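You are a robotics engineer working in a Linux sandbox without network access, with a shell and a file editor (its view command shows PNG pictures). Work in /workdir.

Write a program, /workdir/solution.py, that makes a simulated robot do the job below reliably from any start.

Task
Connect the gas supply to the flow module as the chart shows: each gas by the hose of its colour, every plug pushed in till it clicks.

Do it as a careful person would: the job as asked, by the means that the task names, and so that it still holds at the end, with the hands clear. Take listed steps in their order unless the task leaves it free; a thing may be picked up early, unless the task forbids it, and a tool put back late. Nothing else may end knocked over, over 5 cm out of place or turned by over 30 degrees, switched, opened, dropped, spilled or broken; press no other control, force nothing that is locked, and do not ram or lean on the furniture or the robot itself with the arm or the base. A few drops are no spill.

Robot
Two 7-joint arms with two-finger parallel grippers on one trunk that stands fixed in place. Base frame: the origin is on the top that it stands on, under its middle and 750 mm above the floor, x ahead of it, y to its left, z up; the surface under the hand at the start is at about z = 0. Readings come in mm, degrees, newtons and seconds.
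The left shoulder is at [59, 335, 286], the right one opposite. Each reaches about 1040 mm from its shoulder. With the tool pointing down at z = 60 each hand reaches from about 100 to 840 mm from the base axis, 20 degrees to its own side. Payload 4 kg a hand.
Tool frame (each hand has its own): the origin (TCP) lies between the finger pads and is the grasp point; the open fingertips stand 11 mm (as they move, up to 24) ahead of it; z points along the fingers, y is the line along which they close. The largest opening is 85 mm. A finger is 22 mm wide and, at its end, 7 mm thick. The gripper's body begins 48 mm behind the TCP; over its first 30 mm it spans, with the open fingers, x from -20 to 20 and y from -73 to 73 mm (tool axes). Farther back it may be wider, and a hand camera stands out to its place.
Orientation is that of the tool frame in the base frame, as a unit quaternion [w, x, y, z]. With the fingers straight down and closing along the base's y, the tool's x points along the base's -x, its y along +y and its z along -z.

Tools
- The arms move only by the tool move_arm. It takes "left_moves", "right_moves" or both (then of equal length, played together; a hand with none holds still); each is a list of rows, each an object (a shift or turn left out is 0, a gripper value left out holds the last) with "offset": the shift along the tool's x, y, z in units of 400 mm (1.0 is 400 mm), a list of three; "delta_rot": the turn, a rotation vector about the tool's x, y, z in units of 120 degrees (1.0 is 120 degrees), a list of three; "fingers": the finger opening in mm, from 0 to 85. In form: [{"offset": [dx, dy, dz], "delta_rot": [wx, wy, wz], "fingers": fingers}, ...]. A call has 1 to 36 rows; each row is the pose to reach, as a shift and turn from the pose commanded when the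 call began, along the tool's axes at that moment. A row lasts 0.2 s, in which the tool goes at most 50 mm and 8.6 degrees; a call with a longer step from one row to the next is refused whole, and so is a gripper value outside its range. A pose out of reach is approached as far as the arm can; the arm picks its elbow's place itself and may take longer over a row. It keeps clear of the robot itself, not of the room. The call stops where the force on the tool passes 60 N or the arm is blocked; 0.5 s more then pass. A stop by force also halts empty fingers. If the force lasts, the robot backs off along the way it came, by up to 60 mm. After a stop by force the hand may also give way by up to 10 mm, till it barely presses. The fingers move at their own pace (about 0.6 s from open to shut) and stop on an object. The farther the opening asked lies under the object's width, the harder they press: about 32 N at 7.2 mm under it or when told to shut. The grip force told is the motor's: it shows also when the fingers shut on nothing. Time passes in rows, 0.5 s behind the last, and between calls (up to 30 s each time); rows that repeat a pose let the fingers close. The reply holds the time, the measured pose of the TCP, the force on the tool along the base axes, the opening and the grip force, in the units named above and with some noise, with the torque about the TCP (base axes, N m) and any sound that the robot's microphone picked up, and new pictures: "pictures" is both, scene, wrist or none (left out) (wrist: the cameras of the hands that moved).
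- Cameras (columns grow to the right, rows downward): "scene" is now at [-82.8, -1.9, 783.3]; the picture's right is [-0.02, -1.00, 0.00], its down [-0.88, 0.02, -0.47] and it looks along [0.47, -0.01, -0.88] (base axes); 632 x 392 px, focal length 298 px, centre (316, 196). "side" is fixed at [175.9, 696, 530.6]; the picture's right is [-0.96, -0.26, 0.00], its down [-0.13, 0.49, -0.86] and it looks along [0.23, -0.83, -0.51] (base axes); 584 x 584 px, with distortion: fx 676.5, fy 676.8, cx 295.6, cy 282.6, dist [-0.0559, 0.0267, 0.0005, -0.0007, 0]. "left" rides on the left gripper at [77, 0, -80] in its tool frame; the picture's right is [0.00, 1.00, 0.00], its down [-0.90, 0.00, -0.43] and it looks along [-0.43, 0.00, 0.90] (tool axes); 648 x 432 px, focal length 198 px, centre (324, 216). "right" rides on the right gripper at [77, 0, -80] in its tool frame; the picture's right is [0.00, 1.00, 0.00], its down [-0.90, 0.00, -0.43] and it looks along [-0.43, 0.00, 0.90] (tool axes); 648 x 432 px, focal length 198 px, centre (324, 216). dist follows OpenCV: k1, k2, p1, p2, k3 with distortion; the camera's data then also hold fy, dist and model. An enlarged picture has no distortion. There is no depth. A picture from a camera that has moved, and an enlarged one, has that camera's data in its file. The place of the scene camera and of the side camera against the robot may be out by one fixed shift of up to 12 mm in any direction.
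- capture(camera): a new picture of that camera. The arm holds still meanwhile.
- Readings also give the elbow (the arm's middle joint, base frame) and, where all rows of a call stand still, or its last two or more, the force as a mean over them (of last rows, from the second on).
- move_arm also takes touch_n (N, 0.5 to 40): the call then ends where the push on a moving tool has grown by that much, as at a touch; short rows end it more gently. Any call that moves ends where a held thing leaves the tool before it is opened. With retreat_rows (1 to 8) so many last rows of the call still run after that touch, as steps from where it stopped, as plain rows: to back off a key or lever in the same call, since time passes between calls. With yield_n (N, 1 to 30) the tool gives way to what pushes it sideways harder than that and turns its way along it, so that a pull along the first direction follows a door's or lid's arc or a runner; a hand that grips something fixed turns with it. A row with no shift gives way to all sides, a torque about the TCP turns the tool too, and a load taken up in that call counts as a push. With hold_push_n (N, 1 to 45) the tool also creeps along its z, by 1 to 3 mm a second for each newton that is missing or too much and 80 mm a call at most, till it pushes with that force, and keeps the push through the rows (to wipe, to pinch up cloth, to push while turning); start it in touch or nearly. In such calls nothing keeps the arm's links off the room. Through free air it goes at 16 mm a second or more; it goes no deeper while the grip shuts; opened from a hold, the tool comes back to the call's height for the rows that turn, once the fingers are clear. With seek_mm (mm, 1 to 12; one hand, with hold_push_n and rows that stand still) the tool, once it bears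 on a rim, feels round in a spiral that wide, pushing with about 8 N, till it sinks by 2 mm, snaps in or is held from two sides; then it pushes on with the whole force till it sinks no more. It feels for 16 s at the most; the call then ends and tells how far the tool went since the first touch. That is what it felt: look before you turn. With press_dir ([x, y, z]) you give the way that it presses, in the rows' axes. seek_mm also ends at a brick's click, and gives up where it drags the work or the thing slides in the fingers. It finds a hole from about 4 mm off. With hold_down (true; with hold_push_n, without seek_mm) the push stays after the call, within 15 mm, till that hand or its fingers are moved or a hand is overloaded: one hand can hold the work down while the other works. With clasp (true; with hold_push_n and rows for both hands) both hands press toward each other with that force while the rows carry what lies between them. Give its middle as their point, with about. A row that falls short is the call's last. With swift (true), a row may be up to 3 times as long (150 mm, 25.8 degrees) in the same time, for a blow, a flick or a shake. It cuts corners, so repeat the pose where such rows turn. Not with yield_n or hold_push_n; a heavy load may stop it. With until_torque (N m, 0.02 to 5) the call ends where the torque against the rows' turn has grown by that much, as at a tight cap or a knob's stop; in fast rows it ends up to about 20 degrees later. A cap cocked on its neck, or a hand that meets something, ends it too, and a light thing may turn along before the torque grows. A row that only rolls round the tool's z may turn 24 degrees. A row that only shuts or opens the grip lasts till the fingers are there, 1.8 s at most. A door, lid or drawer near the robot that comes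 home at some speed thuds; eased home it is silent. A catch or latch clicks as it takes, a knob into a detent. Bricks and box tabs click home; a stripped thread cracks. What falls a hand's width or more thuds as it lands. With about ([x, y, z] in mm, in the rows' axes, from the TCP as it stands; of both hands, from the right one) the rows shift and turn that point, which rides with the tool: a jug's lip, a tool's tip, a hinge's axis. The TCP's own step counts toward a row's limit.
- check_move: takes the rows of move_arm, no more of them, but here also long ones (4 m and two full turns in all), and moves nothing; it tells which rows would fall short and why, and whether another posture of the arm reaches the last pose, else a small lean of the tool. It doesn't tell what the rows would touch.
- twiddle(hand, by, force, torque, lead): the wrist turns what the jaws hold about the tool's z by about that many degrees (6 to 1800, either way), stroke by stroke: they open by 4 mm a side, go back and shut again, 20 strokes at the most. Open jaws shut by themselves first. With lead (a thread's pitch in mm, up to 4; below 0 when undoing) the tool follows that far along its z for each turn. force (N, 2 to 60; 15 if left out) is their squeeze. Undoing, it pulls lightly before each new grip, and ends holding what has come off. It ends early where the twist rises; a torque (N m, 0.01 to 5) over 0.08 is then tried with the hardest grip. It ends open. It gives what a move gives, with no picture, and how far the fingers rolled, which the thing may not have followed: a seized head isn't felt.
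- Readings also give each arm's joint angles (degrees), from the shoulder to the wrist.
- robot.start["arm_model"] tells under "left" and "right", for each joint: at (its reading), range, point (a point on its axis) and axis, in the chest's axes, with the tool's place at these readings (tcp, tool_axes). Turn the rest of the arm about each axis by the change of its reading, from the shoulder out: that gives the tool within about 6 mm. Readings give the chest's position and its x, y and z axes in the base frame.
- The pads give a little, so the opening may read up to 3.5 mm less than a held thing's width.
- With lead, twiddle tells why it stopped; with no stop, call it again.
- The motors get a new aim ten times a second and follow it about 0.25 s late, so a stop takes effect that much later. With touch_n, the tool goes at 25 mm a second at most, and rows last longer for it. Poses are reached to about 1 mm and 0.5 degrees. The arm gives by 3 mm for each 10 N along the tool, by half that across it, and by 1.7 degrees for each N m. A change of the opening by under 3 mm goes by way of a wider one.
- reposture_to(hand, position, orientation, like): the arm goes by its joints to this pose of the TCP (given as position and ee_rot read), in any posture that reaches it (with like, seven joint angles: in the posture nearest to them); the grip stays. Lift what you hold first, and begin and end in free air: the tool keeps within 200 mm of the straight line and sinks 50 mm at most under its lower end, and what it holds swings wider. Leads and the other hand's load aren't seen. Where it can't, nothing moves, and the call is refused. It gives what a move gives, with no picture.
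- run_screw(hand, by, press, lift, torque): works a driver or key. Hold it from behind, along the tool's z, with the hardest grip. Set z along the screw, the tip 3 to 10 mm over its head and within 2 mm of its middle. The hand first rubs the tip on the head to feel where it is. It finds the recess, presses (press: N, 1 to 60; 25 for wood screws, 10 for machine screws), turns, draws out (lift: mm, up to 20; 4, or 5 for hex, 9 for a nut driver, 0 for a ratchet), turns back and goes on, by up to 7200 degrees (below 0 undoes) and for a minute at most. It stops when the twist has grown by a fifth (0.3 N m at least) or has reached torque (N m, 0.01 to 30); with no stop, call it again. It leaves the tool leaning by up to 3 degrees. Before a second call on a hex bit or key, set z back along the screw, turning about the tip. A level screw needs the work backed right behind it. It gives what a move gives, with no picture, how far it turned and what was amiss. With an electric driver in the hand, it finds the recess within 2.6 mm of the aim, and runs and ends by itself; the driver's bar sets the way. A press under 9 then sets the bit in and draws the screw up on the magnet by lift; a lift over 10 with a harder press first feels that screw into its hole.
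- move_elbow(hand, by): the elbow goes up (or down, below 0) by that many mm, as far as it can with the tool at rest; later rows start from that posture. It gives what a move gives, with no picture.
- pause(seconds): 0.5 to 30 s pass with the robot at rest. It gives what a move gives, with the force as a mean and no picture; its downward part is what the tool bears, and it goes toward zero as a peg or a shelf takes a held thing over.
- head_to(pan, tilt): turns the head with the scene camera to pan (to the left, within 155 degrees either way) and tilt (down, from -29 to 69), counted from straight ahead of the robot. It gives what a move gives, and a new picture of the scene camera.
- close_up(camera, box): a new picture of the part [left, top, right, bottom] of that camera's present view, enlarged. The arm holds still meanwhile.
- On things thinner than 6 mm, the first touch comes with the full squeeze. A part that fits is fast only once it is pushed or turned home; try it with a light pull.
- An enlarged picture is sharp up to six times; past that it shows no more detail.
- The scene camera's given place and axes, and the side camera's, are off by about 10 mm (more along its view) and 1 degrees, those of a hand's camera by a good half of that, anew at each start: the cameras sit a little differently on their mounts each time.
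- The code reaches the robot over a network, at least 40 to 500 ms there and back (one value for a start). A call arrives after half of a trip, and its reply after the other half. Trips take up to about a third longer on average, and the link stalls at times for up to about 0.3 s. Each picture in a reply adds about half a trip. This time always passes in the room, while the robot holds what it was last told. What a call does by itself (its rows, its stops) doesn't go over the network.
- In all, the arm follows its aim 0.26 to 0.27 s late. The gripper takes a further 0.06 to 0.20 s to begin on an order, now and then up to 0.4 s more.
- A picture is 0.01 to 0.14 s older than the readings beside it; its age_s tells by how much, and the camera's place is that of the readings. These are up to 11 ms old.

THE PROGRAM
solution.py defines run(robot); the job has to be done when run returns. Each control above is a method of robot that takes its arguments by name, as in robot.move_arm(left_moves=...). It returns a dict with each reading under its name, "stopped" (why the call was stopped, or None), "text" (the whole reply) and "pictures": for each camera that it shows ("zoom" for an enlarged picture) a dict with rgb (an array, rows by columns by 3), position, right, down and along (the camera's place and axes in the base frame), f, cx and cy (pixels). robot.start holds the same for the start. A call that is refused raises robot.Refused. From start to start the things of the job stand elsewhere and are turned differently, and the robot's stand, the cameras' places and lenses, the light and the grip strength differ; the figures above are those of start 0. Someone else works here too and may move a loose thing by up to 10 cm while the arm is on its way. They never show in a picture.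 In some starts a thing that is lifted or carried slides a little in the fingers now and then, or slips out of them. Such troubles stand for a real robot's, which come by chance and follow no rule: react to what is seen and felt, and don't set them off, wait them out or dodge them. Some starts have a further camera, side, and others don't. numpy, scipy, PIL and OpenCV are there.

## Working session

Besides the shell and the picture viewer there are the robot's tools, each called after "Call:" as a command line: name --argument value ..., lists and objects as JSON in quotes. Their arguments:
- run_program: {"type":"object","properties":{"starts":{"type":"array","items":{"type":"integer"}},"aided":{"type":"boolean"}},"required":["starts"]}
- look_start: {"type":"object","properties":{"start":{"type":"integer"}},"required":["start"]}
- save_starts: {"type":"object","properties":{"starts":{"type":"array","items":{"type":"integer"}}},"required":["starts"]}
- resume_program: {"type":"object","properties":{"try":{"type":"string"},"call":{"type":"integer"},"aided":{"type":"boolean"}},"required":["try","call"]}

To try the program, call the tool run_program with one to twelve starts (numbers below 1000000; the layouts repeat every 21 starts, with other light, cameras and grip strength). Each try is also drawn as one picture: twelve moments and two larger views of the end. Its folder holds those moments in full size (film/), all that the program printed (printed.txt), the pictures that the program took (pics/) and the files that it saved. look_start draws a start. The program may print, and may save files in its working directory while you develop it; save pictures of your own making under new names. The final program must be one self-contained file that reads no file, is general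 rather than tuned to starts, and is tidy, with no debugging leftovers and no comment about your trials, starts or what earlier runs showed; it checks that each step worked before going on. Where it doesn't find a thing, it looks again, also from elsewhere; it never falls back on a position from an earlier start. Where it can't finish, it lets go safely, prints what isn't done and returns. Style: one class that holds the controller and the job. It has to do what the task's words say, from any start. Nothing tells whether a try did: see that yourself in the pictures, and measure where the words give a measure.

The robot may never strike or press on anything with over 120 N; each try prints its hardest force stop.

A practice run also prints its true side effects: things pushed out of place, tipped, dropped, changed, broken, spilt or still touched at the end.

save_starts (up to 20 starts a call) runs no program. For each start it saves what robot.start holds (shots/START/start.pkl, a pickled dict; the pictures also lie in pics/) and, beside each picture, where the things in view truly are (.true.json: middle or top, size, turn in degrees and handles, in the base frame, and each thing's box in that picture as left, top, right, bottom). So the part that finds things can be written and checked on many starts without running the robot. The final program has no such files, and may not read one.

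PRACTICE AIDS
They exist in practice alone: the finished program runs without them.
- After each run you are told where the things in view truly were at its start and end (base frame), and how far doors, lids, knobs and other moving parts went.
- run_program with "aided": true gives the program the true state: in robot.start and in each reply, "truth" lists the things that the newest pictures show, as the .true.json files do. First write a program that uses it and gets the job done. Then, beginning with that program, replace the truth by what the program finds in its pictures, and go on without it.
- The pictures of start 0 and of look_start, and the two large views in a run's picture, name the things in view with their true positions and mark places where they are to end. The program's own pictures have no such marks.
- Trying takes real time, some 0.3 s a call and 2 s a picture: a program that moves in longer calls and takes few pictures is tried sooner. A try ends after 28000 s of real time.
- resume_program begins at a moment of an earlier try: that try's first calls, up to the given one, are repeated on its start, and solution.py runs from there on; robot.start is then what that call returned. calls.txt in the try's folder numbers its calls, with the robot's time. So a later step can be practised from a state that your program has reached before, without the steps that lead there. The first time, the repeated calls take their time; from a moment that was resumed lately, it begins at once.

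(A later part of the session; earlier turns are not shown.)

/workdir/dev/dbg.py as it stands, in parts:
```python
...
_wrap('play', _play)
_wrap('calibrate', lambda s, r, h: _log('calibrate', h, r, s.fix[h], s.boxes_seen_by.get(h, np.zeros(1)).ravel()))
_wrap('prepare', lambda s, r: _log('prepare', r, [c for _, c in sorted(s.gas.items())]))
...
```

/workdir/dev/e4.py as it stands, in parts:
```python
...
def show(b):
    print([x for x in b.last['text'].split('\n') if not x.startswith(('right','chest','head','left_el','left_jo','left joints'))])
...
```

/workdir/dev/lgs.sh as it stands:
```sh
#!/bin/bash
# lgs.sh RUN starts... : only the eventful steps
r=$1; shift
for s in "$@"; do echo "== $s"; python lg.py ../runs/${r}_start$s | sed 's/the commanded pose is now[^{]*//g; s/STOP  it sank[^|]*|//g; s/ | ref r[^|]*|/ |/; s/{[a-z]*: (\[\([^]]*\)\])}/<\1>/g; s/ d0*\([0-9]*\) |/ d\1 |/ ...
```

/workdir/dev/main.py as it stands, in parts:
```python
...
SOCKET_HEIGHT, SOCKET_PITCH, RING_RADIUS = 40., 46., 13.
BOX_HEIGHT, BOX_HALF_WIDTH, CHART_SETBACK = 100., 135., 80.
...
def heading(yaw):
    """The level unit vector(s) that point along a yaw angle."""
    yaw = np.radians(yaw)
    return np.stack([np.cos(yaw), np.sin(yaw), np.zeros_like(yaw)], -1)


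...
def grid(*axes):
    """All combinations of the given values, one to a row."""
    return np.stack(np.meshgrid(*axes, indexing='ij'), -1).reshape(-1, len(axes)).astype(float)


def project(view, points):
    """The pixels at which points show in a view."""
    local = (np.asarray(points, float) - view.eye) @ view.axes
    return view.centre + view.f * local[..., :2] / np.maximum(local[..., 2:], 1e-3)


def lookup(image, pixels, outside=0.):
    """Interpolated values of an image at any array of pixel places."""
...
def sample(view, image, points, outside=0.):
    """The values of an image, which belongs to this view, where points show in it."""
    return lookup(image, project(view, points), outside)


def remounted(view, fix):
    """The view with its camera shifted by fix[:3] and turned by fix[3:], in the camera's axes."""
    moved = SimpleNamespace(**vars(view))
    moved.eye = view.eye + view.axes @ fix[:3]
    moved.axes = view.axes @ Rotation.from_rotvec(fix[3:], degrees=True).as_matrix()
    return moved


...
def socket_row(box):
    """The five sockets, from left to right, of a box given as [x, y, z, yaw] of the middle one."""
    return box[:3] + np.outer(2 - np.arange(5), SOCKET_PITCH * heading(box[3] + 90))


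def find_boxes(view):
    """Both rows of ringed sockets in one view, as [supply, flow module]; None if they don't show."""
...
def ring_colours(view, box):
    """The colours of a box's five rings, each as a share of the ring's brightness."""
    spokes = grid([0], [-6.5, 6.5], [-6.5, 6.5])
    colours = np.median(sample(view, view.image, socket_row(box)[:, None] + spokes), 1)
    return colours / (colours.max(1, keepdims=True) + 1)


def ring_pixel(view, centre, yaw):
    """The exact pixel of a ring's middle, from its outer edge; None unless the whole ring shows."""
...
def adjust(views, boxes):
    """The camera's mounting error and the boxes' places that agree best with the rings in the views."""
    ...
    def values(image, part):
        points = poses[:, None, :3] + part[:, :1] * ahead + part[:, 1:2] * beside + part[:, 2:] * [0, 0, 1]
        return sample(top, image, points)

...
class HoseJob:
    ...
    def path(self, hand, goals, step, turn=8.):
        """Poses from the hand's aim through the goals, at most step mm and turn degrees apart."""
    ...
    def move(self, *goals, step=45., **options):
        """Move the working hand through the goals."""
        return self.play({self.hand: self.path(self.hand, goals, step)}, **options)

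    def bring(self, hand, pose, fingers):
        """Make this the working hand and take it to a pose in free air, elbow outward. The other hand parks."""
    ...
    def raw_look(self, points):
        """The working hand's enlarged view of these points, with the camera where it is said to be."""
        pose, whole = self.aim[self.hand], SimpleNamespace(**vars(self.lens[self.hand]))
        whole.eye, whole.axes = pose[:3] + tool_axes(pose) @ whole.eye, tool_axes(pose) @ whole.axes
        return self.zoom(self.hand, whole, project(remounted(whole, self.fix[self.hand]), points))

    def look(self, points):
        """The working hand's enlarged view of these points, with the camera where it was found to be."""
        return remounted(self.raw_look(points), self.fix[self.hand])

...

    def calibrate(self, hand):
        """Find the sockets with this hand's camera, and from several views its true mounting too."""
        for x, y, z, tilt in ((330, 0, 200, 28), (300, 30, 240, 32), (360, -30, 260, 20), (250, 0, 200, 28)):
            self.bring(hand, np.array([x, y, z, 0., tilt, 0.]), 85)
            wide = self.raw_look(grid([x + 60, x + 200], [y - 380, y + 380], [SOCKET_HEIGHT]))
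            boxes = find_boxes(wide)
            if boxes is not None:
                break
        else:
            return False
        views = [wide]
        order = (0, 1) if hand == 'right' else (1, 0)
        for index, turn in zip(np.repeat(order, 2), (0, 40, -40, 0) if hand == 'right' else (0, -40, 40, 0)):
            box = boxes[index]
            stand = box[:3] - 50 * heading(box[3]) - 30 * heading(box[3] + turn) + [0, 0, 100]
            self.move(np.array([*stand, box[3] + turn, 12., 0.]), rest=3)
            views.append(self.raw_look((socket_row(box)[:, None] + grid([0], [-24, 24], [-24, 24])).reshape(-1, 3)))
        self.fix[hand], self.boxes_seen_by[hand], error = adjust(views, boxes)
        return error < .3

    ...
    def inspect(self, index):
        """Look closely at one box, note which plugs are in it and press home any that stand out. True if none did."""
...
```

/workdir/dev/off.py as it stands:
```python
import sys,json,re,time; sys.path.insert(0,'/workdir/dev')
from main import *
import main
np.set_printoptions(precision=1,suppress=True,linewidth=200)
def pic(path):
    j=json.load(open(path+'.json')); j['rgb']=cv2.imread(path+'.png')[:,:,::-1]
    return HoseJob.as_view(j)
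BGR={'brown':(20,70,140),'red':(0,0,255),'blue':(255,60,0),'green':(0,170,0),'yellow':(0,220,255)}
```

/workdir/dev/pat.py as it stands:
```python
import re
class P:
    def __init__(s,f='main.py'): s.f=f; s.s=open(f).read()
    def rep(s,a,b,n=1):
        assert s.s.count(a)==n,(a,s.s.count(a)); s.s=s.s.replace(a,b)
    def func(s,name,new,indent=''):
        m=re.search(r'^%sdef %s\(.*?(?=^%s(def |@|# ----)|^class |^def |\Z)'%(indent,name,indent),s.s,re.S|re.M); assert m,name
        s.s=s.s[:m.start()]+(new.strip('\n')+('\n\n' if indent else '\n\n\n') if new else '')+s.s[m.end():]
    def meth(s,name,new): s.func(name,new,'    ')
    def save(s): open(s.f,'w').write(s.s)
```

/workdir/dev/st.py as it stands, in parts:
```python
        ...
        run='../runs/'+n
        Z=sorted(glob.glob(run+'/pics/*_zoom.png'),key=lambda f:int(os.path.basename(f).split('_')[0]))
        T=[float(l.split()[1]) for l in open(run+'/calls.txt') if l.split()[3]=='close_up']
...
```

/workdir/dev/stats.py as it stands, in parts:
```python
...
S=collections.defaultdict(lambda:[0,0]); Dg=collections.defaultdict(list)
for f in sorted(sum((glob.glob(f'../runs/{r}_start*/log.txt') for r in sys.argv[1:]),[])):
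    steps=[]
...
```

```bash
cd /workdir/dev; cat > p10.py <<'E'
from pat import P
p=P()
p.func('find_boxes','''def find_boxes(view):
    """Both rows of ringed sockets in one view, as [supply, flow module]; None if they don't show.

    The camera may sit a little higher or lower than it is said to, so the rows are sought at several scales.
    """
    xs, ys = np.arange(300., 680., 2.), np.arange(-540., 540., 2.)
    centres = grid(xs, ys, [SOCKET_HEIGHT])
    turn = np.linspace(0, 2 * np.pi, 12, endpoint=False)
    spokes = np.stack([0 * turn, np.cos(turn), np.sin(turn)], -1)
    image = np.log(view.image + 12)
    ring, around = (sample(view, image, centres[:, None] + radius * spokes) for radius in (9, 16.5))
    step = ring - around
    mean_step = step.mean(1, keepdims=True)
    size = np.linalg.norm(mean_step, axis=2)
    weakest = np.sort((step * mean_step).sum(2) / (size + 1e-6), 1)[:, 1]
    mottle = np.linalg.norm(ring - ring.mean(1, keepdims=True), axis=2).mean(1)
    hole = (ring.mean(1) - sample(view, image, centres)).max(1)
    score = np.clip(np.minimum(weakest - mottle, 2 * hole), 0, .6).reshape(len(xs), len(ys)).astype(np.float32)
    score = (ndimage.maximum_filter(score, 3) + cv2.GaussianBlur(score, (0, 0), 1) / 4)
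    likely = np.argsort(-score.ravel())[:600]
    index, yaws, scales = grid(likely, np.arange(-24, 25, 1.5), np.arange(.84, 1.2, .015)).T
    middles, pitches = centres[index.astype(int)], SOCKET_PITCH * scales[:, None] * heading(yaws + 90)
    places = middles[:, None] + (2 - np.arange(5))[:, None] * pitches[:, None]
    each = lookup(score, ((places[..., :2] - [xs[0], ys[0]]) / 2 + .5)[..., ::-1])
    merit = each.mean(1) + np.sort(each, 1)[:, 1]
    boxes = []
    for _ in range(2):
        best = merit.argmax()
        if merit[best] < .3:
            return None
        boxes.append(np.append(view.eye + (middles[best] - view.eye) / scales[best], yaws[best]))
        merit[np.linalg.norm(middles - middles[best], axis=1) < 5 * SOCKET_PITCH] = 0
    return np.array(sorted(boxes, key=lambda box: -np.ptp(ring_colours(view, box), axis=1).mean()))
''')
p.func('adjust','''def adjust(views, fix, boxes):
    """The camera's mounting error and the boxes' places that agree best with the rings in the views.

    Also gives the misfit that remains, in pixels; it is infinite unless every ring was seen from two places.
    """
    guess, error = np.concatenate([fix, boxes.ravel()]), np.inf

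    def sockets(values):
        return np.concatenate([socket_row(box) for box in values[6:].reshape(2, 4)])

    def misfit(values, sightings):
        places = sockets(values)
        errors = [(project(remounted(view, values[:6]), places[found]) - pixels).ravel() * 200 / view.f
                  for view, found, pixels in sightings]
        leash = np.concatenate([values[:3] / 8, values[3:6], values[[8, 12]] - SOCKET_HEIGHT])
        return np.concatenate(errors + [.1 * leash])

    for _ in range(3):
        sightings = []
        for view in views:
            seen = remounted(view, guess[:6])
            pixels = [ring_pixel(seen, place, guess[9 + 4 * (k // 5)]) for k, place in enumerate(sockets(guess))]
            found = [k for k, pixel in enumerate(pixels) if pixel is not None]
            if found:
                sightings.append((view, found, np.array([pixels[k] for k in found])))
        if not sightings:
            break
        fit = least_squares(misfit, guess, args=(sightings,), loss='soft_l1', f_scale=.3)
        times_seen = np.bincount([k for _, found, _ in sightings for k in found], minlength=10)
        guess, error = fit.x, np.sqrt(np.mean(fit.fun ** 2)) if times_seen.min() >= 2 else np.inf
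    return guess[:6], guess[6:].reshape(2, 4), error
''')
p.save()
E
cp main.py main_v8.py; python p10.py
cat > t13.py <<'E'
from off import *
import glob,os,inspect
exec(inspect.getsource(adjust).replace("        guess, error = fit","        global TS; TS=times_seen\n        guess, error = fit"))
rng=np.random.default_rng(int(sys.argv[1])); amp=float(sys.argv[2])
for d in sorted(glob.glob('../runs/0*_start*'))[int(sys.argv[3])::2]:
    try: L=[l for l in open(d+'/log.txt') if 'calibrate' in l]
    except: continue
    if int(os.path.basename(d)[:3])<14 or len(L)<2: continue
    Z=sorted(glob.glob(d+'/pics/*_zoom.png'))
    for h in (0,1):
        m=re.findall(r'\[([^\]]*)\]',L[h]); f0=np.array(m[1].split(),float); b0=np.array(m[2].split(),float).reshape(2,4)
        V=[pic(z[:-4]) for z in Z[1+5*h:6+5*h]]
        if amp:
            e=rng.normal(size=6); e=e/np.linalg.norm(e)*amp*np.array([3.7,3.7,6.2,.4,.4,.35])
            V=[remounted(v,f0-e) for v in V]; f0=e
        t=time.time(); b=find_boxes(V[0])
        if b is None: print(d[8:],h,'NONE',f0); continue
        r=b.copy(); fix=np.zeros(6)
        for k in range(1,6): fix,b,err=adjust(V[:k],fix,b)
        bad=np.abs(b-b0).max()>1 or err>.2
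        print(d[8:],h,'BAD' if bad else 'ok ',r[:,:3].ravel(),fix,round(np.abs(b-b0).max(),2),round(err,2),TS,round(time.time()-t,1),flush=True)
E
(OMP_NUM_THREADS=1 python t13.py 0 0 0 > /tmp/c0.txt & OMP_NUM_THREADS=1 python t13.py 0 0 1 > /tmp/c1.txt; wait); cat /tmp/c0.txt /tmp/c1.txt | sort | cut -c1-170
```

```text
014_start0 0 ok  [ 431.   155.2   41.   429.  -177.1   41. ] [ 1.1 -1.3 -1.3  0.4  0.2 -0.1] 0.11 0.04 [2 2 2 3 3 3 2 3 2 2] 2.2
014_start0 1 BAD [ 424.   152.9   43.8  420.1 -176.5   43.8] [ 3.6 -0.3  6.2  0.1 -0.1 -0.4] 0.05 inf [1 2 2 3 3 2 3 2 2 2] 1.8
014_start1 0 BAD [ 480.4  155.9   35.   480.2 -175.    31.9] [ 1.5  1.8 -8.  -0.1  0.  -0.2] 0.04 inf [1 2 2 2 1 2 3 2 2 1] 2.0
014_start1 1 BAD [ 472.   159.7   51.9  480.7 -167.2   41. ] [-2.4 -6.8  0.7 -0.3 -0.8 -0.5] 269890.59 inf [0 0 0 0 0 2 2 2 2 2] 1.4
014_start19 0 BAD [ 464.8  151.2   41.   464.8 -179.1   41. ] [ 3.5  3.   8.3 -0.4 -0.1 -0.2] 0.05 inf [1 2 2 3 3 1 2 2 2 2] 1.9
014_start19 1 BAD [ 466.8  151.2   41.   462.8 -177.1   41. ] [ 0.2  4.1  5.7 -0.1  0.4 -0.5] 0.04 inf [1 3 2 3 2 2 3 3 2 1] 1.9
014_start5 0 ok  [ 432.1  161.6   38.   433.2 -170.2   35. ] [-5.2 -0.3 -5.9  0.1 -0.1 -0.2] 0.05 0.05 [3 3 3 3 2 3 3 3 3 3] 2.1
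014_start5 1 BAD [ 433.2  153.9   35.   425.  -175.1   41. ] [-3.3  2.  -5.3  0.2  0.6 -0.1] 0.18 inf [1 2 3 3 2 2 3 3 3 1] 2.0
014_start6 0 BAD [ 419.2  156.5   46.6  425.  -175.1   41. ] [-0.7  1.3  5.1  0.4 -0.4  0.1] 0.17 inf [2 3 2 3 3 2 3 2 3 1] 2.0
014_start6 1 BAD [ 418.1  147.    43.8  416.1 -182.4   43.8] [ 5.6  0.1  6.7 -0.1  0.5 -0.2] 0.09 inf [1 3 2 3 3 2 3 2 2 2] 2.0
014_start8 0 BAD [ 418.4  155.6   54.5  420.3 -174.    54.5] [-0.3 -6.8 11.9  0.3  0.1  0.2] 0.05 inf [3 3 3 3 2 0 3 3 3 2] 1.9
014_start8 1 BAD [ 414.8  153.8   35.   411.9 -173.7   38. ] [ 0.8  4.   6.6 -1.2  0.3  0.2] 0.1 inf [2 3 2 3 1 2 3 2 3 1] 2.1
015_start10 0 BAD [ 490.6  199.    35.   488.6 -131.3   35. ] [  4.1   0.  -13.9   0.6   0.3   0.1] 3174821803.27 inf [0 0 0 0 0 2 3 3 2 2] 1.6
015_start10 1 BAD [ 475.2  214.4   46.6  476.7 -117.4   41. ] [-8.1 -2.7  3.7  0.1 -0.3 -0.6] 49646639.42 inf [0 0 0 0 0 2 2 3 2 2] 1.4
015_start12 0 BAD [ 432.1  153.6   38.   427.  -175.1   41. ] [ 2.  -4.5 -5.7 -0.5  0.  -0.2] 288499503.44 inf [0 0 0 0 0 3 3 3 2 2] 1.6
015_start12 1 BAD [ 424.1  154.2   31.9  427.3 -173.5   28.7] [-0.4  4.1 -9.6 -0.4 -0.2  0. ] 0.06 inf [1 2 2 3 2 2 3 2 3 1] 2.1
015_start21 0 BAD [ 424.   157.6   38.   428.  -171.7   38. ] [-1.6  1.7 -2.7 -0.1 -0.2  0.7] 0.06 inf [1 3 3 3 2 3 3 3 3 3] 2.1
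015_start21 1 ok  [ 429.9  146.6   49.3  425.1 -182.2   52. ] [ 4.3 -9.4  3.8 -0.   0.9 -0. ] 0.11 0.05 [2 2 3 3 3 2 3 2 2 2] 1.9
015_start27 0 ok  [ 424.   155.6   38.   424.  -176.5   43.8] [-1.  -2.2  1.6 -0.2  0.4  0.6] 0.04 0.06 [2 3 2 2 3 3 2 2 3 2] 1.9
015_start27 1 ok  [ 425.   154.6   46.6  424.1 -173.3   49.3] [ 0.4 -1.6  3.6  0.8  0.2  0.2] 0.04 0.07 [2 2 2 2 3 3 3 3 3 2] 2.2
015_start29 0 BAD [ 425.   155.2   41.   427.  -175.1   41. ] [ 0.1 -1.1 -1.   0.3 -0.1  0.2] 0.12 inf [2 3 3 3 3 1 3 3 3 2] 1.9
015_start29 1 BAD [ 417.   155.2   41.   414.2 -174.5   43.8] [ 1.2  2.1 10.2 -0.1  0.3  0.1] 0.09 inf [2 3 3 3 2 1 3 3 2 2] 2.0
015_start9 0 ok  [ 423.   155.2   41.   427.  -173.1   41. ] [-1.8 -4.2 -1.  -0.7 -0.1  0.6] 0.08 0.08 [3 3 2 3 3 2 3 3 3 3] 2.4
015_start9 1 BAD [ 424.   153.6   38.   420.9 -174.3   35. ] [-1.2  1.  -3.1 -0.7  0.1 -0.5] 0.04 inf [2 3 2 3 2 2 3 2 2 1] 1.9
016_start13 0 ok  [ 427.   155.2   41.   428.  -173.7   38. ] [-1.  -1.9 -1.7 -0.2 -0.2 -0.2] 0.05 0.06 [3 3 2 3 3 3 3 2 2 3] 1.9
016_start13 1 ok  [ 419.1  150.6   46.5  417.2 -177.9   46.5] [ 0.7 -3.4  7.  -0.4  0.3 -0.3] 0.03 0.04 [2 3 2 2 3 2 3 2 2 2] 2.2
016_start14 0 BAD [ 434.9  155.2   41.   434.9 -175.1   41. ] [ 0.4 -5.  -6.9  0.5  0.2  0.2] 179008456.06 inf [0 0 0 0 0 3 2 3 3 3] 1.9
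016_start14 1 ok  [ 434.1  147.5   38.   433.  -181.1   41. ] [ 6.4 -4.  -6.  -0.2  0.3  0.3] 0.06 0.06 [2 2 3 3 3 3 3 3 3 2] 2.1
016_start15 0 ok  [ 425.   163.2   41.   427.  -169.2   41. ] [-5.6 -0.6  1.2  0.  -0.   0.2] 0.05 0.04 [2 2 3 2 3 3 3 3 3 2] 2.4
016_start15 1 ok  [ 429.1  157.9   35.   432.2 -175.    31.9] [ 0.9  3.8 -5.8 -0.  -0.6 -0. ] 0.15 0.06 [2 3 3 3 2 2 3 3 3 2] 2.3
016_start17 0 ok  [ 426.   154.9   43.8  421.2 -175.9   46.6] [-0.7 -2.3  4.7  0.   0.4 -0.1] 0.26 0.05 [2 2 3 3 3 3 3 3 3 3] 2.3
016_start17 1 BAD [ 429.2  149.8   35.   431.2 -182.5   35. ] [ 2.4  0.2 -7.7 -0.   0.3  0.4] 0.05 inf [2 3 3 3 3 2 3 3 2 1] 2.3
016_start18 0 BAD [ 420.9  162.    35.   424.  -166.7   31.9] [-7.1  6.2 -3.6 -0.1 -0.2 -0. ] 0.23 inf [1 3 2 3 2 3 2 2 2 1] 2.4
016_start18 1 ok  [ 423.   160.4   46.6  421.1 -170.    46.6] [-2.4 -3.7  7.6  0.1 -0.1 -0.2] 0.07 0.04 [2 3 2 3 3 2 2 3 3 3] 2.4
016_start22 0 BAD [ 488.2  152.4   28.8  490.3 -178.5   25.5] [  4.5   4.  -17.7   0.3  -0.   -0.1] 0.05 inf [2 2 3 3 1 2 3 2 3 1] 2.4
016_start22 1 BAD [ 464.8  153.2   41.   468.8 -175.1   41. ] [-0.7  2.5  5.4 -0.3  0.2  0.5] 0.18 inf [1 2 2 3 2 2 3 3 2 2] 2.0
019_start23 0 BAD [ 484.9  100.9   49.3  481.1 -226.7   49.3] [  1.  -10.8  -3.2   0.4   0.1  -0.5] 759605.13 inf [0 0 0 0 0 3 2 3 2 2] 2.1
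019_start23 1 BAD [ 476.5  103.    38.   478.6 -226.3   38. ] [ 3.8  0.7 -4.2  0.2 -0.3 -0.1] 0.06 inf [2 3 3 2 2 1 2 2 2 1] 2.4
019_start24 0 BAD [ 467.5  108.2   46.6  472.8 -222.9   41. ] [ 0.4  1.1  7.2  0.1 -0.5 -0.5] 911301.39 inf [0 0 0 0 0 1 2 2 2 1] 1.7
019_start24 1 ok  [ 474.2  104.7   35.   470.8 -224.9   41. ] [-1.4  2.3  1.  -0.3  0.2  0.4] 0.06 0.06 [2 3 2 3 2 2 2 3 3 2] 1.8
019_start25 0 ok  [ 419.2  156.5   46.6  419.2 -174.    46.6] [-3.1 -2.4  9.1 -0.2  0.1 -0.1] 0.05 0.05 [3 3 3 2 3 3 3 3 2 2] 2.3
019_start25 1 ok  [ 433.2  147.7   35.   426.  -182.4   43.8] [ 3.5 -2.8 -4.5 -0.1  0.9  0.1] 0.06 0.07 [2 2 2 2 3 3 2 3 2 2] 2.0
019_start26 0 BAD [ 408.3  156.9   43.8  411.9 -173.7   38. ] [-1.3  4.9 11.6 -0.4 -0.1 -0.1] 0.09 inf [2 3 2 3 2 2 2 2 2 1] 2.2
019_start26 1 ok  [ 423.   157.2   41.   426.  -170.6   43.8] [-1.3 -0.6 -0.6  0.2 -0.2  0.6] 0.23 0.05 [2 2 3 2 2 3 3 2 2 3] 2.1
019_start28 0 ok  [ 429.9  107.8   43.8  422.2 -222.9   49.3] [-5.2 -5.6  4.7  0.1  0.6 -0.1] 0.05 0.06 [2 3 3 3 3 3 3 3 3 3] 1.9
019_start28 1 BAD [ 430.3  102.1   31.9  426.1 -227.    31.9] [ 2.1  2.1 -9.3 -0.3  0.1 -0.3] 0.08 inf [1 2 3 3 1 1 3 3 2 1] 2.0
019_start32 0 ok  [ 427.   150.7   46.6  418.4 -179.    49.3] [ 2.2 -3.7  7.4  0.   0.9 -0.4] 0.06 0.06 [2 2 3 3 2 3 2 2 2 2] 2.0
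019_start32 1 BAD [ 423.   161.2   41.   428.  -169.7   38. ] [-6.7  3.4  0.8  0.6 -0.3  0.2] 0.05 inf [1 2 2 3 2 3 3 2 2 1] 1.9
023_start37 0 ok  [ 417.5  154.1   51.9  420.1 -172.5   43.8] [ 3.1 -1.5  6.6  0.1 -0.6 -0.8] 0.13 0.05 [2 3 2 3 3 3 2 2 2 2] 2.2
023_start37 1 ok  [ 431.8  154.3   49.3  429.8 -177.1   49.3] [ 1.8 -8.1  3.2  0.2  0.  -0.3] 0.04 0.06 [2 3 2 3 2 3 3 2 2 2] 1.9
023_start40 0 ok  [ 472.8  157.2   41.   471.3 -172.1   46.6] [-4.1 -4.2  5.8 -0.3  0.1  0.7] 0.07 0.08 [3 2 2 3 3 2 2 3 2 2] 2.2
023_start40 1 ok  [ 474.9  147.1   43.8  471.3 -181.6   46.6] [ 4.5 -4.   2.4  0.   0.8 -0.3] 0.05 0.07 [2 2 2 2 2 2 2 2 2 2] 1.9
023_start42 0 BAD [ 423.   153.9   35.   422.  -175.7   38. ] [-1.2  4.2 -0.9  0.1  0.2  0.2] 0.04 inf [1 2 2 2 2 2 3 2 2 1] 1.9
023_start42 1 BAD [ 417.9  152.    32.   415.8 -175.1   32. ] [ 2.9  9.9 -0.8  0.1 -0.2 -0.2] 0.05 inf [1 3 2 2 2 2 2 2 2 1] 1.8
023_start44 0 ok  [ 471.   109.8   43.8  470.8 -218.9   41. ] [-4.1 -1.3  4.  -0.2 -0.3 -0.4] 0.04 0.05 [3 3 3 3 3 3 3 2 2 2] 1.8
023_start44 1 ok  [ 472.8  103.5   41.   473.3 -222.2   46.6] [ 2.3 -3.6 -0.3 -0.2 -0.2  1. ] 0.4 0.05 [2 2 2 2 3 2 2 2 2 2] 1.9
023_start50 0 ok  [ 424.   149.    43.8  422.2 -177.1   49.3] [ 6.2 -2.6  2.5  0.3  0.1  0.6] 0.06 0.05 [2 2 3 3 3 3 3 3 3 3] 1.8
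023_start50 1 BAD [ 432.1  163.6   38.   434.1 -165.7   38. ] [-6.1 -2.1 -6.4  0.  -0.3  0.1] 0.44 inf [1 2 2 2 3 3 2 2 2 2] 1.9
024_start43 0 BAD [ 472.5  149.5   38.   474.8 -181.1   41. ] [ 6.4  3.   2.5  0.2 -0.2  0.7] 0.25 inf [1 2 2 3 3 1 2 2 2 1] 1.7
024_start43 1 BAD [ 469.1  156.6   59.3  467.3 -173.1   59.3] [-1.2 -8.2 18.1  0.7 -0.2 -0.1] 63.33 inf [3 3 3 1 1 1 1 3 3 3] 1.5
024_start45 0 BAD [ 468.8  113.4   41.   472.5 -218.2   38. ] [-6.3  2.1  5.1 -0.1 -0.2  0. ] 0.07 inf [1 3 3 3 1 3 2 2 3 1] 1.9
024_start45 1 BAD [ 476.3  112.8   35.   478.1 -220.9   31.9] [-2.8  4.8 -1.4  0.  -0.4 -0.3] 0.1 inf [1 2 2 3 1 3 2 3 3 1] 1.8
024_start47 0 ok  [ 427.   151.2   41.   425.  -179.1   41. ] [ 2.6 -3.6  0.6 -0.4  0.1 -0.1] 0.1 0.05 [2 3 2 3 2 3 2 2 2 3] 1.6
024_start47 1 BAD [ 429.9  158.8   43.8  432.9 -173.1   41. ] [-1.7 -2.3 -3.8  0.9 -0.4 -0. ] 0.15 inf [2 2 2 2 3 2 2 3 1 0] 1.9
024_start48 0 ok  [ 423.   153.2   41.   425.  -177.1   41. ] [ 2.9 -3.4  2.3 -0.6 -0.3  0.1] 0.05 0.05 [2 2 2 3 3 3 3 3 3 2] 1.5
024_start48 1 ok  [ 427.9  151.    43.8  431.8 -180.4   43.8] [ 2.1 -4.6 -2.6  0.4  0.   0.4] 0.05 0.04 [2 2 2 3 3 3 3 2 3 2] 2.1
024_start52 0 ok  [ 480.4  201.    35.   476.5 -131.3   38. ] [ 3.6  0.5 -5.1  0.   0.3  0.1] 0.74 0.09 [2 2 2 3 2 3 3 3 3 2] 2.3
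024_start52 1 BAD [ 476.3  203.1   35.   478.3 -129.2   35. ] [ 5.3  3.6 -5.1  0.2 -0.2  0.1] 0.08 inf [1 2 2 2 2 2 2 2 2 1] 2.2
024_start70 0 BAD [ 438.6  102.2   31.9  436.9 -226.9   41. ] [  0.9  -2.5 -13.3   0.1   0.1   0.9] 0.1 inf [2 3 3 3 3 3 2 2 3 1] 1.7
024_start70 1 BAD [ 425.1  104.6   35.   421.  -226.9   41. ] [-0.5  3.1 -0.7  0.2  0.4  0.2] 0.04 inf [1 3 2 2 2 2 2 3 3 1] 1.8
```

```bash
cd /workdir/dev; cat > p11.py <<'E'
from pat import P
p=P()
p.func('adjust','''def adjust(views, boxes):
    """The camera's mounting error and the boxes' places that agree best with the rings in the views.

    Also gives the misfit that remains, in pixels; it is infinite if too few rings were seen.
    """
    guess, error = np.concatenate([np.zeros(6), boxes.ravel()]), np.inf

    def sockets(values):
        return np.concatenate([socket_row(box) for box in values[6:].reshape(2, 4)])

    def misfit(values, sightings):
        places = sockets(values)
        errors = [(project(remounted(view, values[:6]), places[found]) - pixels).ravel() * 200 / view.f
                  for view, found, pixels in sightings]
        leash = [values[:3] / 8, values[3:6], values[[8, 12]] - SOCKET_HEIGHT, (values[6:] - boxes.ravel()) / 30]
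        return np.concatenate(errors + [.1 * part for part in leash])

    for _ in range(4):
        sightings = []
        for view in views:
            seen = remounted(view, guess[:6])
            pixels = [ring_pixel(seen, place, guess[9 + 4 * (k // 5)]) for k, place in enumerate(sockets(guess))]
            found = [k for k, pixel in enumerate(pixels) if pixel is not None]
            if found:
                sightings.append((view, found, np.array([pixels[k] for k in found])))
        if not sightings:
            break
        fit = least_squares(misfit, guess, args=(sightings,), loss='soft_l1', f_scale=.3)
        enough = sum(len(found) > 1 for _, found, _ in sightings) >= 4
        guess, error = fit.x, np.sqrt(np.mean(fit.fun ** 2)) if enough else np.inf
    return guess[:6], guess[6:].reshape(2, 4), error
''')
p.rep("    merit = each.mean(1) + np.sort(each, 1)[:, 1]\n","    merit = np.minimum(each.mean(1) + each.min(1), 4 * each.min(1))\n")
p.rep("    score = (ndimage.maximum_filter(score, 3) + cv2.GaussianBlur(score, (0, 0), 1) / 4)\n","    score = ndimage.maximum_filter(score, 3) + cv2.GaussianBlur(score, (0, 0), 1) / 4\n")
p.save()
E
python p11.py
cat > t13.py <<'E'
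from off import *
import glob,os,inspect
exec(inspect.getsource(adjust).replace("        guess, error = fit","        global TS; TS=[len(f) for _,f,_ in sightings]\n        guess, error = fit"))
exec(inspect.getsource(find_boxes).replace("        if merit[best] <","        MM.append(round(float(each[best].min()),2))\n        if merit[best] <"))
rng=np.random.default_rng(int(sys.argv[1])); amp=float(sys.argv[2])
for d in sorted(glob.glob('../runs/0*_start*'))[int(sys.argv[3])::2]:
    try: L=[l for l in open(d+'/log.txt') if 'calibrate' in l]
    except: continue
    if int(os.path.basename(d)[:3])<14 or len(L)<2: continue
    Z=sorted(glob.glob(d+'/pics/*_zoom.png'))
    for h in (0,1):
        m=re.findall(r'\[([^\]]*)\]',L[h]); f0=np.array(m[1].split(),float); b0=np.array(m[2].split(),float).reshape(2,4)
        V=[pic(z[:-4]) for z in Z[1+5*h:6+5*h]]; MM=[]
        if amp:
            e=rng.normal(size=6); e=e/np.linalg.norm(e)*amp*np.array([3.7,3.7,6.2,.4,.4,.35])
            V=[remounted(remounted(v,f0),-e) for v in V]; f0=e
        t=time.time(); b=find_boxes(V[0])
        if b is None: print(d[8:],h,'NONE',f0,MM); continue
        r=b.copy(); fix,b,err=adjust(V,b)
        bad=np.abs(b-b0).max()>1 or err>.2
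        print(d[8:],h,'BAD' if bad else 'ok ',MM,r[:,:3].ravel(),f0,round(np.abs(b-b0).max(),2),round(err,2),TS,round(time.time()-t,1),flush=True)
E
(OMP_NUM_THREADS=1 python t13.py 0 0 0 > /tmp/c0.txt & OMP_NUM_THREADS=1 python t13.py 0 0 1 > /tmp/c1.txt; wait); cat /tmp/c0.txt /tmp/c1.txt | sort | cut -c1-170 > /tmp/c.txt; grep -c ' ok ' /tmp/c.txt; grep -v ' ok ' /tmp/c.txt; awk '{print $4,$5}' /tmp/c.txt | tr -d '[],' | tr ' ' '\n' | sort -n | head -12 | tr '\n' ' '; head -12 /tmp/c.txt
```

```text
69
024_start43 1 BAD [0.71, 0.68] [ 469.1  156.6   59.3  467.3 -173.1   59.3] [-1.1 -7.6 17.   0.7 -0.3 -0. ] 63.34 0.06 [9, 3, 3, 3, 3] 1.5
0.63 0.67 0.67 0.67 0.67 0.68 0.68 0.68 0.68 0.68 0.68 0.68 014_start0 0 ok  [0.7, 0.7] [ 431.   155.2   41.   429.  -177.1   41. ] [ 1.4 -1.3 -1.3  0.4  0.1 -0.1] 0.05 0.03 [3, 5, 5, 5, 5] 1.7
014_start0 1 ok  [0.7, 0.69] [ 424.   152.9   43.8  423.  -179.1   41. ] [ 3.5 -0.3  6.2  0.1 -0.  -0.4] 0.05 0.06 [4, 4, 5, 5, 4] 1.0
014_start1 0 ok  [0.71, 0.71] [ 480.4  155.9   35.   480.2 -175.    31.9] [ 1.5  1.8 -8.  -0.1  0.  -0.2] 0.44 0.05 [3, 3, 5, 5, 3] 1.4
014_start1 1 ok  [0.71, 0.7] [ 472.   159.7   51.9  480.7 -167.2   41. ] [-3.1 -6.   0.7 -0.1 -0.7 -0.5] 0.18 0.06 [1, 5, 5, 5, 5] 1.6
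014_start19 0 ok  [0.71, 0.71] [ 464.8  151.2   41.   464.8 -177.1   41. ] [ 3.5  3.   8.3 -0.4 -0.1 -0.2] 0.09 0.05 [3, 4, 5, 5, 4] 1.0
014_start19 1 ok  [0.7, 0.7] [ 466.8  151.2   41.   462.8 -177.1   41. ] [ 0.2  4.2  5.7 -0.   0.4 -0.5] 0.06 0.04 [6, 3, 5, 5, 3] 1.4
014_start5 0 ok  [0.69, 0.67] [ 430.   161.6   38.   433.2 -170.2   35. ] [-5.2 -0.4 -5.9  0.1 -0.1 -0.2] 0.05 0.04 [9, 5, 5, 5, 5] 1.7
014_start5 1 ok  [0.69, 0.68] [ 433.2  153.9   35.   425.  -175.1   41. ] [-3.5  2.  -5.2  0.3  0.7 -0.1] 0.02 0.05 [5, 3, 5, 5, 3] 1.2
014_start6 0 ok  [0.7, 0.7] [ 419.2  156.5   46.6  425.  -175.1   41. ] [-0.8  1.2  5.2  0.4 -0.4  0.1] 0.17 0.05 [5, 3, 5, 5, 5] 1.6
014_start6 1 ok  [0.69, 0.69] [ 418.1  147.    43.8  416.1 -182.4   43.8] [ 5.6  0.1  6.7 -0.1  0.5 -0.2] 0.05 0.06 [4, 4, 5, 5, 4] 1.7
014_start8 0 ok  [0.7, 0.67] [ 418.4  155.6   54.5  420.3 -174.    54.5] [-0.3 -6.8 11.9  0.3  0.1  0.2] 0.05 0.07 [9, 4, 4, 5, 4] 1.3
014_start8 1 ok  [0.69, 0.69] [ 414.8  155.9   35.   411.9 -173.7   38. ] [ 0.8  3.9  6.5 -1.2  0.3  0.2] 0.09 0.06 [4, 3, 5, 5, 3] 1.1
```

```bash
cd /workdir/dev; cat > p12.py <<'E'
from pat import P
p=P()
p.rep("    merit = np.minimum(each.mean(1) + each.min(1), 4 * each.min(1))\n","    merit = each.mean(1) + each.min(1)\n")
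p.rep("        if merit[best] < .3:\n","        if merit[best] < .4 or each[best].min() < .2:\n")
p.save()
E
python p12.py
for amp in 4 5.5; do (OMP_NUM_THREADS=1 python t13.py 1 $amp 0 > /tmp/c0.txt & OMP_NUM_THREADS=1 python t13.py 2 $amp 1 > /tmp/c1.txt; wait); cat /tmp/c0.txt /tmp/c1.txt | sort | cut -c1-170 > /tmp/c.txt; grep -c ' ok ' /tmp/c.txt; grep -v ' ok ' /tmp/c.txt; done
```

```text
66
019_start23 1 BAD [0.71, 0.7] [ 482.3  110.7   35.1  490.5 -217.5   35.1] [  0.3   0.1 -11.8   0.5  -1.1   0.6] 17.03 inf [4, 3, 5] 1.5
023_start40 1 BAD [0.71, 0.69] [ 479.9  152.1   32.2  488.4 -180.5   35.2] [  5.1  -3.6 -10.9  -0.6  -0.3   0.9] 15.5 inf [5, 5] 1.4
023_start44 1 BAD [0.71, 0.69] [ 468.9  102.1   43.8  460.  -223.1   51.9] [-4.   1.5  7.5  0.5  1.4  0.1] 1.09 0.05 [5, 5, 5, 5] 1.3
024_start43 1 BAD [0.71, 0.67] [ 476.9  160.8   27.1  469.9 -168.4   35.6] [-9.1  4.5 -5.3 -0.7  0.4  0.7] 63.34 0.06 [9, 3, 3, 3, 3] 1.4
57
014_start19 0 BAD [0.72, 0.7] [ 492.8  167.2   40.9  490.4 -161.8   38.1] [-13.4  -3.  -14.7   1.2   0.1  -0.5] 13.54 inf [3, 4, 4] 1.5
014_start6 0 BAD [0.7, 0.68] [ 433.2  170.5   46.8  432.3 -159.3   49.6] [-16.5 -11.5  -1.8  -0.3   0.1   0.1] 16.29 inf [4, 3, 5] 1.7
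014_start6 1 BAD [0.69, 0.69] [ 435.   140.8   46.6  436.  -190.9   49.2] [13.1 -6.9 -3.9  1.4  0.4  0.4] 13.18 inf [5, 4, 4] 1.5
015_start27 0 BAD [0.7, 0.68] [ 406.9  167.9   35.   405.  -161.1   41. ] [-12.5   7.5  11.5  -1.    0.1   0.8] 12.4 inf [4, 5, 5] 1.4
015_start27 1 BAD [0.69, 0.68] [ 398.1  157.5   55.1  397.1 -172.7   52.4] [ 0.7  7.5 29.8  0.2 -0.2 -0.5] 30.13 inf [6] 1.3
016_start17 1 BAD [0.7, 0.69] [ 421.9  138.9   44.1  421.9 -190.5   44.1] [16.1 -7.5  2.9 -1.  -0.3  0.1] 16.47 inf [5, 5, 3] 1.4
016_start18 0 BAD [0.68, 0.67] [ 444.9  160.    22.8  447.1 -169.    29.2] [ -1.5   0.4 -26.6   0.4  -0.8   0.9] 23.28 inf [4, 3] 1.6
019_start23 0 BAD [0.71, 0.71] [ 486.5   88.2   32.4  490.7 -245.7   35.3] [ 17.1  -1.1 -11.3   0.2  -0.2   0.8] 16.92 inf [6, 5, 5] 1.4
019_start23 1 BAD [0.71, 0.7] [ 484.3  112.7   35.2  498.6 -216.8   32.2] [  0.5   0.2 -16.3   0.7  -1.5   0.9] 25.12 inf [5, 3, 5] 1.6
019_start28 1 BAD [0.69, 0.7] [ 449.8  103.9   43.9  447.8 -223.5   43.9] [  0.1 -10.7 -17.4   1.5  -0.1  -0. ] 25.7 inf [4] 1.5
023_start50 1 BAD [0.68, 0.68] [ 439.2  152.1   23.4  447.9 -178.    23.4] [  7.4   3.6 -23.6   0.1  -1.    0.8] 15.17 inf [3, 5, 4, 1, 1] 1.5
024_start43 1 BAD [0.7, 0.66] [ 474.3  163.    24.3  469.3 -165.    33. ] [-12.6   6.2  -7.2  -1.    0.5   0.9] 63.34 0.06 [9, 3, 3, 3, 3] 1.4
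024_start47 1 BAD [0.69, 0.67] [ 441.4  163.5   23.3  443.4 -165.4   29.5] [ -7.3   0.8 -24.3   0.2  -0.5   1.1] 11.5 inf [1, 5, 5] 1.6
```

```bash
cd /workdir/dev; cat > p13.py <<'E'
from pat import P
p=P()
p.rep('''def find_boxes(view):''','''def ring_likeness(view, centres):
    """How much the view looks, at each of these points, like an upright ring with a dark hole."""
    turn = np.linspace(0, 2 * np.pi, 12, endpoint=False)
    spokes = np.stack([0 * turn, np.cos(turn), np.sin(turn)], -1)
    middle, ring, around = (np.log(sample(view, view.image, centres[:, None] + offsets) + 12)
                            for offsets in (np.zeros((1, 3)), 9 * spokes, 16.5 * spokes))
    step = ring - around
    mean_step = step.mean(1, keepdims=True)
    weakest = np.sort((step * mean_step).sum(2) / (np.linalg.norm(mean_step, axis=2) + 1e-6), 1)[:, 1]
    mottle = np.linalg.norm(ring - ring.mean(1, keepdims=True), axis=2).mean(1)
    return np.clip(np.minimum(weakest - mottle, 2 * (ring - middle).mean(1).max(1)), 0, .6).astype(np.float32)


def find_boxes(view):''')
a=p.s.index("    turn = np.linspace(0, 2 * np.pi, 12, endpoint=False)\n    spokes = np.stack([0 * turn, np.cos(turn), np.sin(turn)], -1)\n    image =")
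b=p.s.index("    score = ndimage.maximum_filter(score, 3)")
p.s=p.s[:a]+"    score = ring_likeness(view, centres).reshape(len(xs), len(ys))\n"+p.s[b:]
p.rep('''    """The exact pixel of a ring's middle, from its outer edge; None unless the whole ring shows."""
''','''    """The exact pixel of the middle of the ring near a point, from its outer edge; None unless all of it shows."""
    near = centre + grid([0], np.arange(-18, 19, 1.5), np.arange(-18, 19, 1.5))
    likeness = ring_likeness(view, near)
    if likeness.max() > .2:
        centre = near[likeness > .9 * likeness.max()].mean(0)
''')
p.save()
E
python p13.py
for amp in 0 4 5.5; do (OMP_NUM_THREADS=1 python t13.py 1 $amp 0 > /tmp/c0.txt & OMP_NUM_THREADS=1 python t13.py 2 $amp 1 > /tmp/c1.txt; wait); cat /tmp/c0.txt /tmp/c1.txt | sort | cut -c1-170 > /tmp/c.txt; grep -c ' ok ' /tmp/c.txt; grep -v ' ok ' /tmp/c.txt; done; head -5 /tmp/c.txt
```

```text
68
014_start1 1 BAD [0.71, 0.7] [ 472.   159.7   51.9  480.7 -167.2   41. ] [-3.1 -6.   0.7 -0.1 -0.7 -0.5] 1.23 0.06 [5, 5, 5, 5] 2.0
024_start43 1 BAD [0.71, 0.67] [ 469.1  156.6   59.3  467.3 -173.1   59.3] [-1.1 -7.6 17.   0.7 -0.3 -0. ] 63.33 0.06 [9, 3, 3, 3, 3] 2.0
68
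023_start40 1 BAD [0.71, 0.69] [ 479.9  152.1   32.2  488.4 -180.5   35.2] [  5.1  -3.6 -10.9  -0.6  -0.3   0.9] 1.54 0.06 [5, 5, 5, 5] 2.2
024_start43 1 BAD [0.71, 0.67] [ 476.9  160.8   27.1  469.9 -168.4   35.6] [-9.1  4.5 -5.3 -0.7  0.4  0.7] 63.33 0.06 [8, 3, 3, 3, 3] 2.0
68
019_start23 1 BAD [0.71, 0.7] [ 484.3  112.7   35.2  498.6 -216.8   32.2] [  0.5   0.2 -16.3   0.7  -1.5   0.9] 25.12 inf [5, 3, 5] 1.9
024_start43 1 BAD [0.7, 0.66] [ 478.2  165.6   21.2  469.3 -165.    33. ] [-12.6   6.2  -7.2  -1.    0.5   0.9] 63.34 0.06 [9, 3, 3, 3, 3] 2.3
014_start0 0 ok  [0.7, 0.68] [ 416.2  150.6   25.5  405.9 -181.8   38.1] [ 3.7  8.8  5.9 -1.5  1.   0.5] 0.04 0.04 [3, 5, 5, 5, 5] 2.1
014_start0 1 ok  [0.69, 0.69] [ 415.   165.8   35.2  411.1 -161.9   46.4] [-10.2  11.1  11.6   0.6   0.1   1. ] 0.09 0.06 [4, 4, 5, 5, 4] 2.1
014_start1 0 ok  [0.71, 0.69] [ 477.9  150.2   28.3  472.5 -181.8   38. ] [ 1.2 -3.2 -4.2 -1.6  1.2  0.7] 0.05 0.06 [2, 3, 5, 5, 3] 2.8
014_start1 1 ok  [0.71, 0.69] [ 468.1  154.4   29.3  459.9 -179.3   32.3] [-4.5 10.8  6.6 -0.8  1.5 -0.4] 0.14 0.07 [1, 5, 5, 5, 5] 2.1
014_start19 0 ok  [0.72, 0.7] [ 492.8  167.2   40.9  490.4 -161.8   38.1] [-13.4  -3.  -14.7   1.2   0.1  -0.5] 0.34 0.06 [3, 4, 5, 5, 4] 1.9
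```

```bash
cd /workdir/dev; cat > p14.py <<'E'
from pat import P
p=P()
p.meth('calibrate','''    def calibrate(self, hand, x, y, z, tilt):
        """Find the sockets with this hand's camera, and from more views its true mounting too. True if all agree."""
        self.bring(hand, np.array([x, y, z, 0., tilt, 0.]), 85)
        self.fix[hand] = np.zeros(6)
        views = [self.raw_look(grid([x + 60, x + 200], [y - 380, y + 380], [SOCKET_HEIGHT]))]
        boxes = find_boxes(views[0])
        if boxes is None:
            return False
        order = (0, 1) if hand == 'right' else (1, 0)
        for index, turn in zip(np.repeat(order, 2), (0, 40, -40, 0) if hand == 'right' else (0, -40, 40, 0)):
            box = boxes[index]
            stand = box[:2] - (50 * heading(box[3]) + 30 * heading(box[3] + turn))[:2]
            self.move(np.array([*stand, BOX_HEIGHT + 40, box[3] + turn, 12., 0.]), rest=3)
            views.append(self.raw_look(round_rings(box)))
        self.fix[hand], self.boxes_seen_by[hand], error = adjust(views, boxes)
        return error < .3
''')
p.rep("view = self.look((socket_row(supply)[:, None] + grid([0], [-24, 24], [-24, 24])).reshape(-1, 3))","view = self.look(round_rings(supply))")
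p.rep('''def ring_likeness(view''','''def round_rings(box):
    """Points that frame the rings of a box."""
    return (socket_row(box)[:, None] + grid([0], [-24, 24], [-24, 24])).reshape(-1, 3)


def ring_likeness(view''')
p.rep("            if not any(self.calibrate(hand) for _ in range(2)):","            if not any(self.calibrate(hand, *viewpoint) for viewpoint in SOCKET_VIEWPOINTS):")
p.rep('''# Places to survey the bench from: distance before the boxes, y, tilt, and how far back the map goes.
VIEWPOINTS = ((160, 0, -5, -20), (200, 130, -20, -130), (200, -130, -20, -130), (120, 60, -5, 0), (120, -60, -5, 0),
              (250, 0, -20, -130))
''','''# Places to look for the sockets from: x, y, z and tilt.
SOCKET_VIEWPOINTS = ((330, 0, 200, 28), (300, 30, 240, 32), (360, -30, 260, 20), (250, 0, 200, 28), (330, 50, 180, 25))

# Places to survey the bench from: distance before the boxes, y, tilt, and how far back the map goes.
BENCH_VIEWPOINTS = ((160, 0, -5, -20), (200, 130, -20, -130), (200, -130, -20, -130), (120, 60, -5, 0),
                    (120, -60, -5, 0), (250, 0, -20, -130))
''')
p.rep("*VIEWPOINTS[","*BENCH_VIEWPOINTS["); p.rep("len(VIEWPOINTS)","len(BENCH_VIEWPOINTS)")
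p.save()
E
python p14.py; sed -i "s/_wrap('calibrate', lambda s, r, h: /_wrap('calibrate', lambda s, r, h, *a: /" dbg.py; awk 'length>120{print FNR": "$0}' main.py; W=230 ./lgs.sh 024 70 47 45 48 52
```

```text
== 70

244 s4l6 brown(287,-176,63)>11 L r0 y63 c2.4 d9 | ease [-18.8 -37.1 -0.6] | grip 6.8 z 25.2 | take False
278 s4l6 brown(296,-152,59)>11 L r49 y59 c2.9 d11 | grip 2.9 z 24.5 | LAID 274,-310,25,89
418 s6l4 green(249,-78,-68)>03 L r154 y-63 c4.0 d17 | grip 3.3 z 24.5 | STOP None  <-18.8, -79.5, 1.4, 16.9, -0.5, -0.3> {left: [1.1, 0.1, -0.5]} | ease [-18.8 -79.5 1.4] | LAID 204,140,26,-81
544 s8l2 green(207,-66,-73)>14 R r0 y-73 c0.8 d23 | ease [0.5 0.9 -0.6] | h[-0.4 -0.2 19.8 6.2] OK
596 s9l1 yellow(121,-92,-129)>12 R r0 y-119 c0.6 d25 | h[3.4 -0.2 18.8 6.5] OK | INSPECT 0 True [0.6, 0.2, 0.2, 0.2, 0.0] d027_insp.jpg | INSPECT 1 True [0.4, 0.8, 0.4, 0.6, 0.4] d028_insp.jpg
== 47

56 s0l10 red(391,75,-84)>01 R r49 y-24 c6.3 d1 | grip 0.2 z 27.1 | take False
79 s0l10 red(397,74,-75)>01 R r0 y-25 c4.0 d3 | grip 17.3 z 26.7 | h[-3.5 -1. 22.6 19.3] OK
180 s2l8 blue(360,-43,103)>10 R r34 y-35 c6.1 d7 | grip 3.3 z 27.2 | LAID 340,41,27,-95
541 s8l2 yellow(89,-9,-170)>04 L r94 y1 c3.6 d21 | grip 3.2 z 25.1 | LAID 182,-187,25,-69
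629 s9l1 yellow(100,4,166)>04 L r0 y156 c0.8 d25 | h[1. -1.1 19.1 7.] OK | INSPECT 0 True [0.2, 0.2, 0.2, 0.0, 0.0] d027_insp.jpg | INSPECT 1 True [0.4, 0.6, 0.0, 0.6, 0.4] d028_insp.jpg
== 45

63 s0l10 green(456,-42,-67)>03 R r0 y-17 c4.0 d1 | hNone w14.2 | LAID 358,-42,27,-45
153 s1l9 blue(414,-221,118)>10 R r34 y-25 c4.4 d5 | grip 3.3 z 25.7 | LAID 378,-70,26,56
248 s2l8 blue(330,-162,96)>02 R r34 y-88 c3.2 d9 | grip 3.0 z 24.7 | LAID 364,-308,25,-78
291 s2l8 blue(325,-254,105)>02 L r0 y105 c2.5 d11 | STOP None  <1.2, -5.5, 49.1, -0.7, -0.3, -0.2> {left: [0.2, -0.6, -1.5]} | h[-7.6 1. 21. 4.1] OK
362 s3l7 red(315,-136,-95)>01 R r0 y-105 c0.6 d13 | ease [1.4 4. 5.8] | grip 11.1 z 31.7 | ease [-2.9 -15.7 -64.]
688 s8l2 brown(278,-196,94)>11 L r49 y90 c3.2 d25 | grip 3.1 z 24.3 | LAID 301,-322,25,110 | STOP None  <0.4, -0.1, -40.1, 0.1, -0.2, 0.1> {left: [-0.2, 0.3, 0.2]} | ease [0.4 -0.1 -40.1] | ROSE [301.3 -321. 221.9 109.7 -0.2 0.]
782 s9l1 brown(260,-198,75)>00 L r0 y75 c0.2 d29 | h[0.4 0.8 19.7 8.7] OK | INSPECT 0 True [0.4, 0.4, 0.4, 0.6, 0.4] d031_insp.jpg | INSPECT 1 True [0.4, 0.6, 0.4, 0.6, 0.4] d032_insp.jpg
== 48

73 s0l10 blue(379,-70,102)>02 L r166 y28 c6.1 d1 | grip 2.9 z 25.9 | LAID 111,-90,28,38
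251 s2l8 blue(316,-48,18)>10 R r0 y18 c0.1 d7 | h[-2.8 -1.2 19.3 2.8] | h[-2.4 -1.2 18.8 2.8] |  push F['[5.9, 0.1, 2.1]'] | home T | INS True
306 s3l7 blue(398,-147,-33)>02 R r0 y7 c2.2 d9 | grip 18.8 z 26.7 | STOP None  <-6.5, -2.5, -1.6, 0. , -0.5, -0.1> {right: [-11.9, -2.8, 2.1]} | h[-7.1 -1.2 23. 23.8] OK
370 s4l6 red(241,-37,-95)>01 R r0 y-95 c0.6 d11 | h[-2.8 -1.1 20.2 5.] | h[-2.5 -1.1 20. 5.4] |  push F['[9.9, 0.5, 1.9]'] | home T | INS True
616 s8l2 yellow(177,155,173)>04 R r0 y-137 c4.2 d19 | ref None
709 s9l1 yellow(211,214,135)>12 R r0 y-205 c1.3 d23 | h[0.2 -1.1 18.3 5.] OK | grip 13.9 z 59.7 | home F | PRESS (0, 1) 1.600000000000004 | INSPECT 0 False [0.6, 1.6, 0.2, 0.4, -0.2] d025_insp.jpg | INSPECT 1 True [0.2, 0.6, 0.0, 
== 52

261 s4l6 green(386,21,-63)>03 R r34 y-68 c4.2 d9 | grip 2.2 z 24.6 | LAID 402,104,25,-38
299 s4l6 green(490,45,-53)>03 R r242 y-75 c8.1 d11 | grip 2.9 z 25.7 | ease [-0.7 0.5 0.7] | LAID 221,112,26,5
496 s7l3 brown(267,49,101)>00 L r124 y92 c4.1 d19 | grip 3.2 z 24.1 | LAID 148,-150,24,32
650 s9l1 yellow(114,69,-118)>12 R r0 y-118 c0.4 d25 | h[-2.6 1.6 19.6 6.4] OK | INSPECT 0 True [0.2, 0.2, 0.0, 0.2, 0.0] d027_insp.jpg | INSPECT 1 True [0.0, 0.2, -0.2, -0.2, 0.2] d028_insp.jpg
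```

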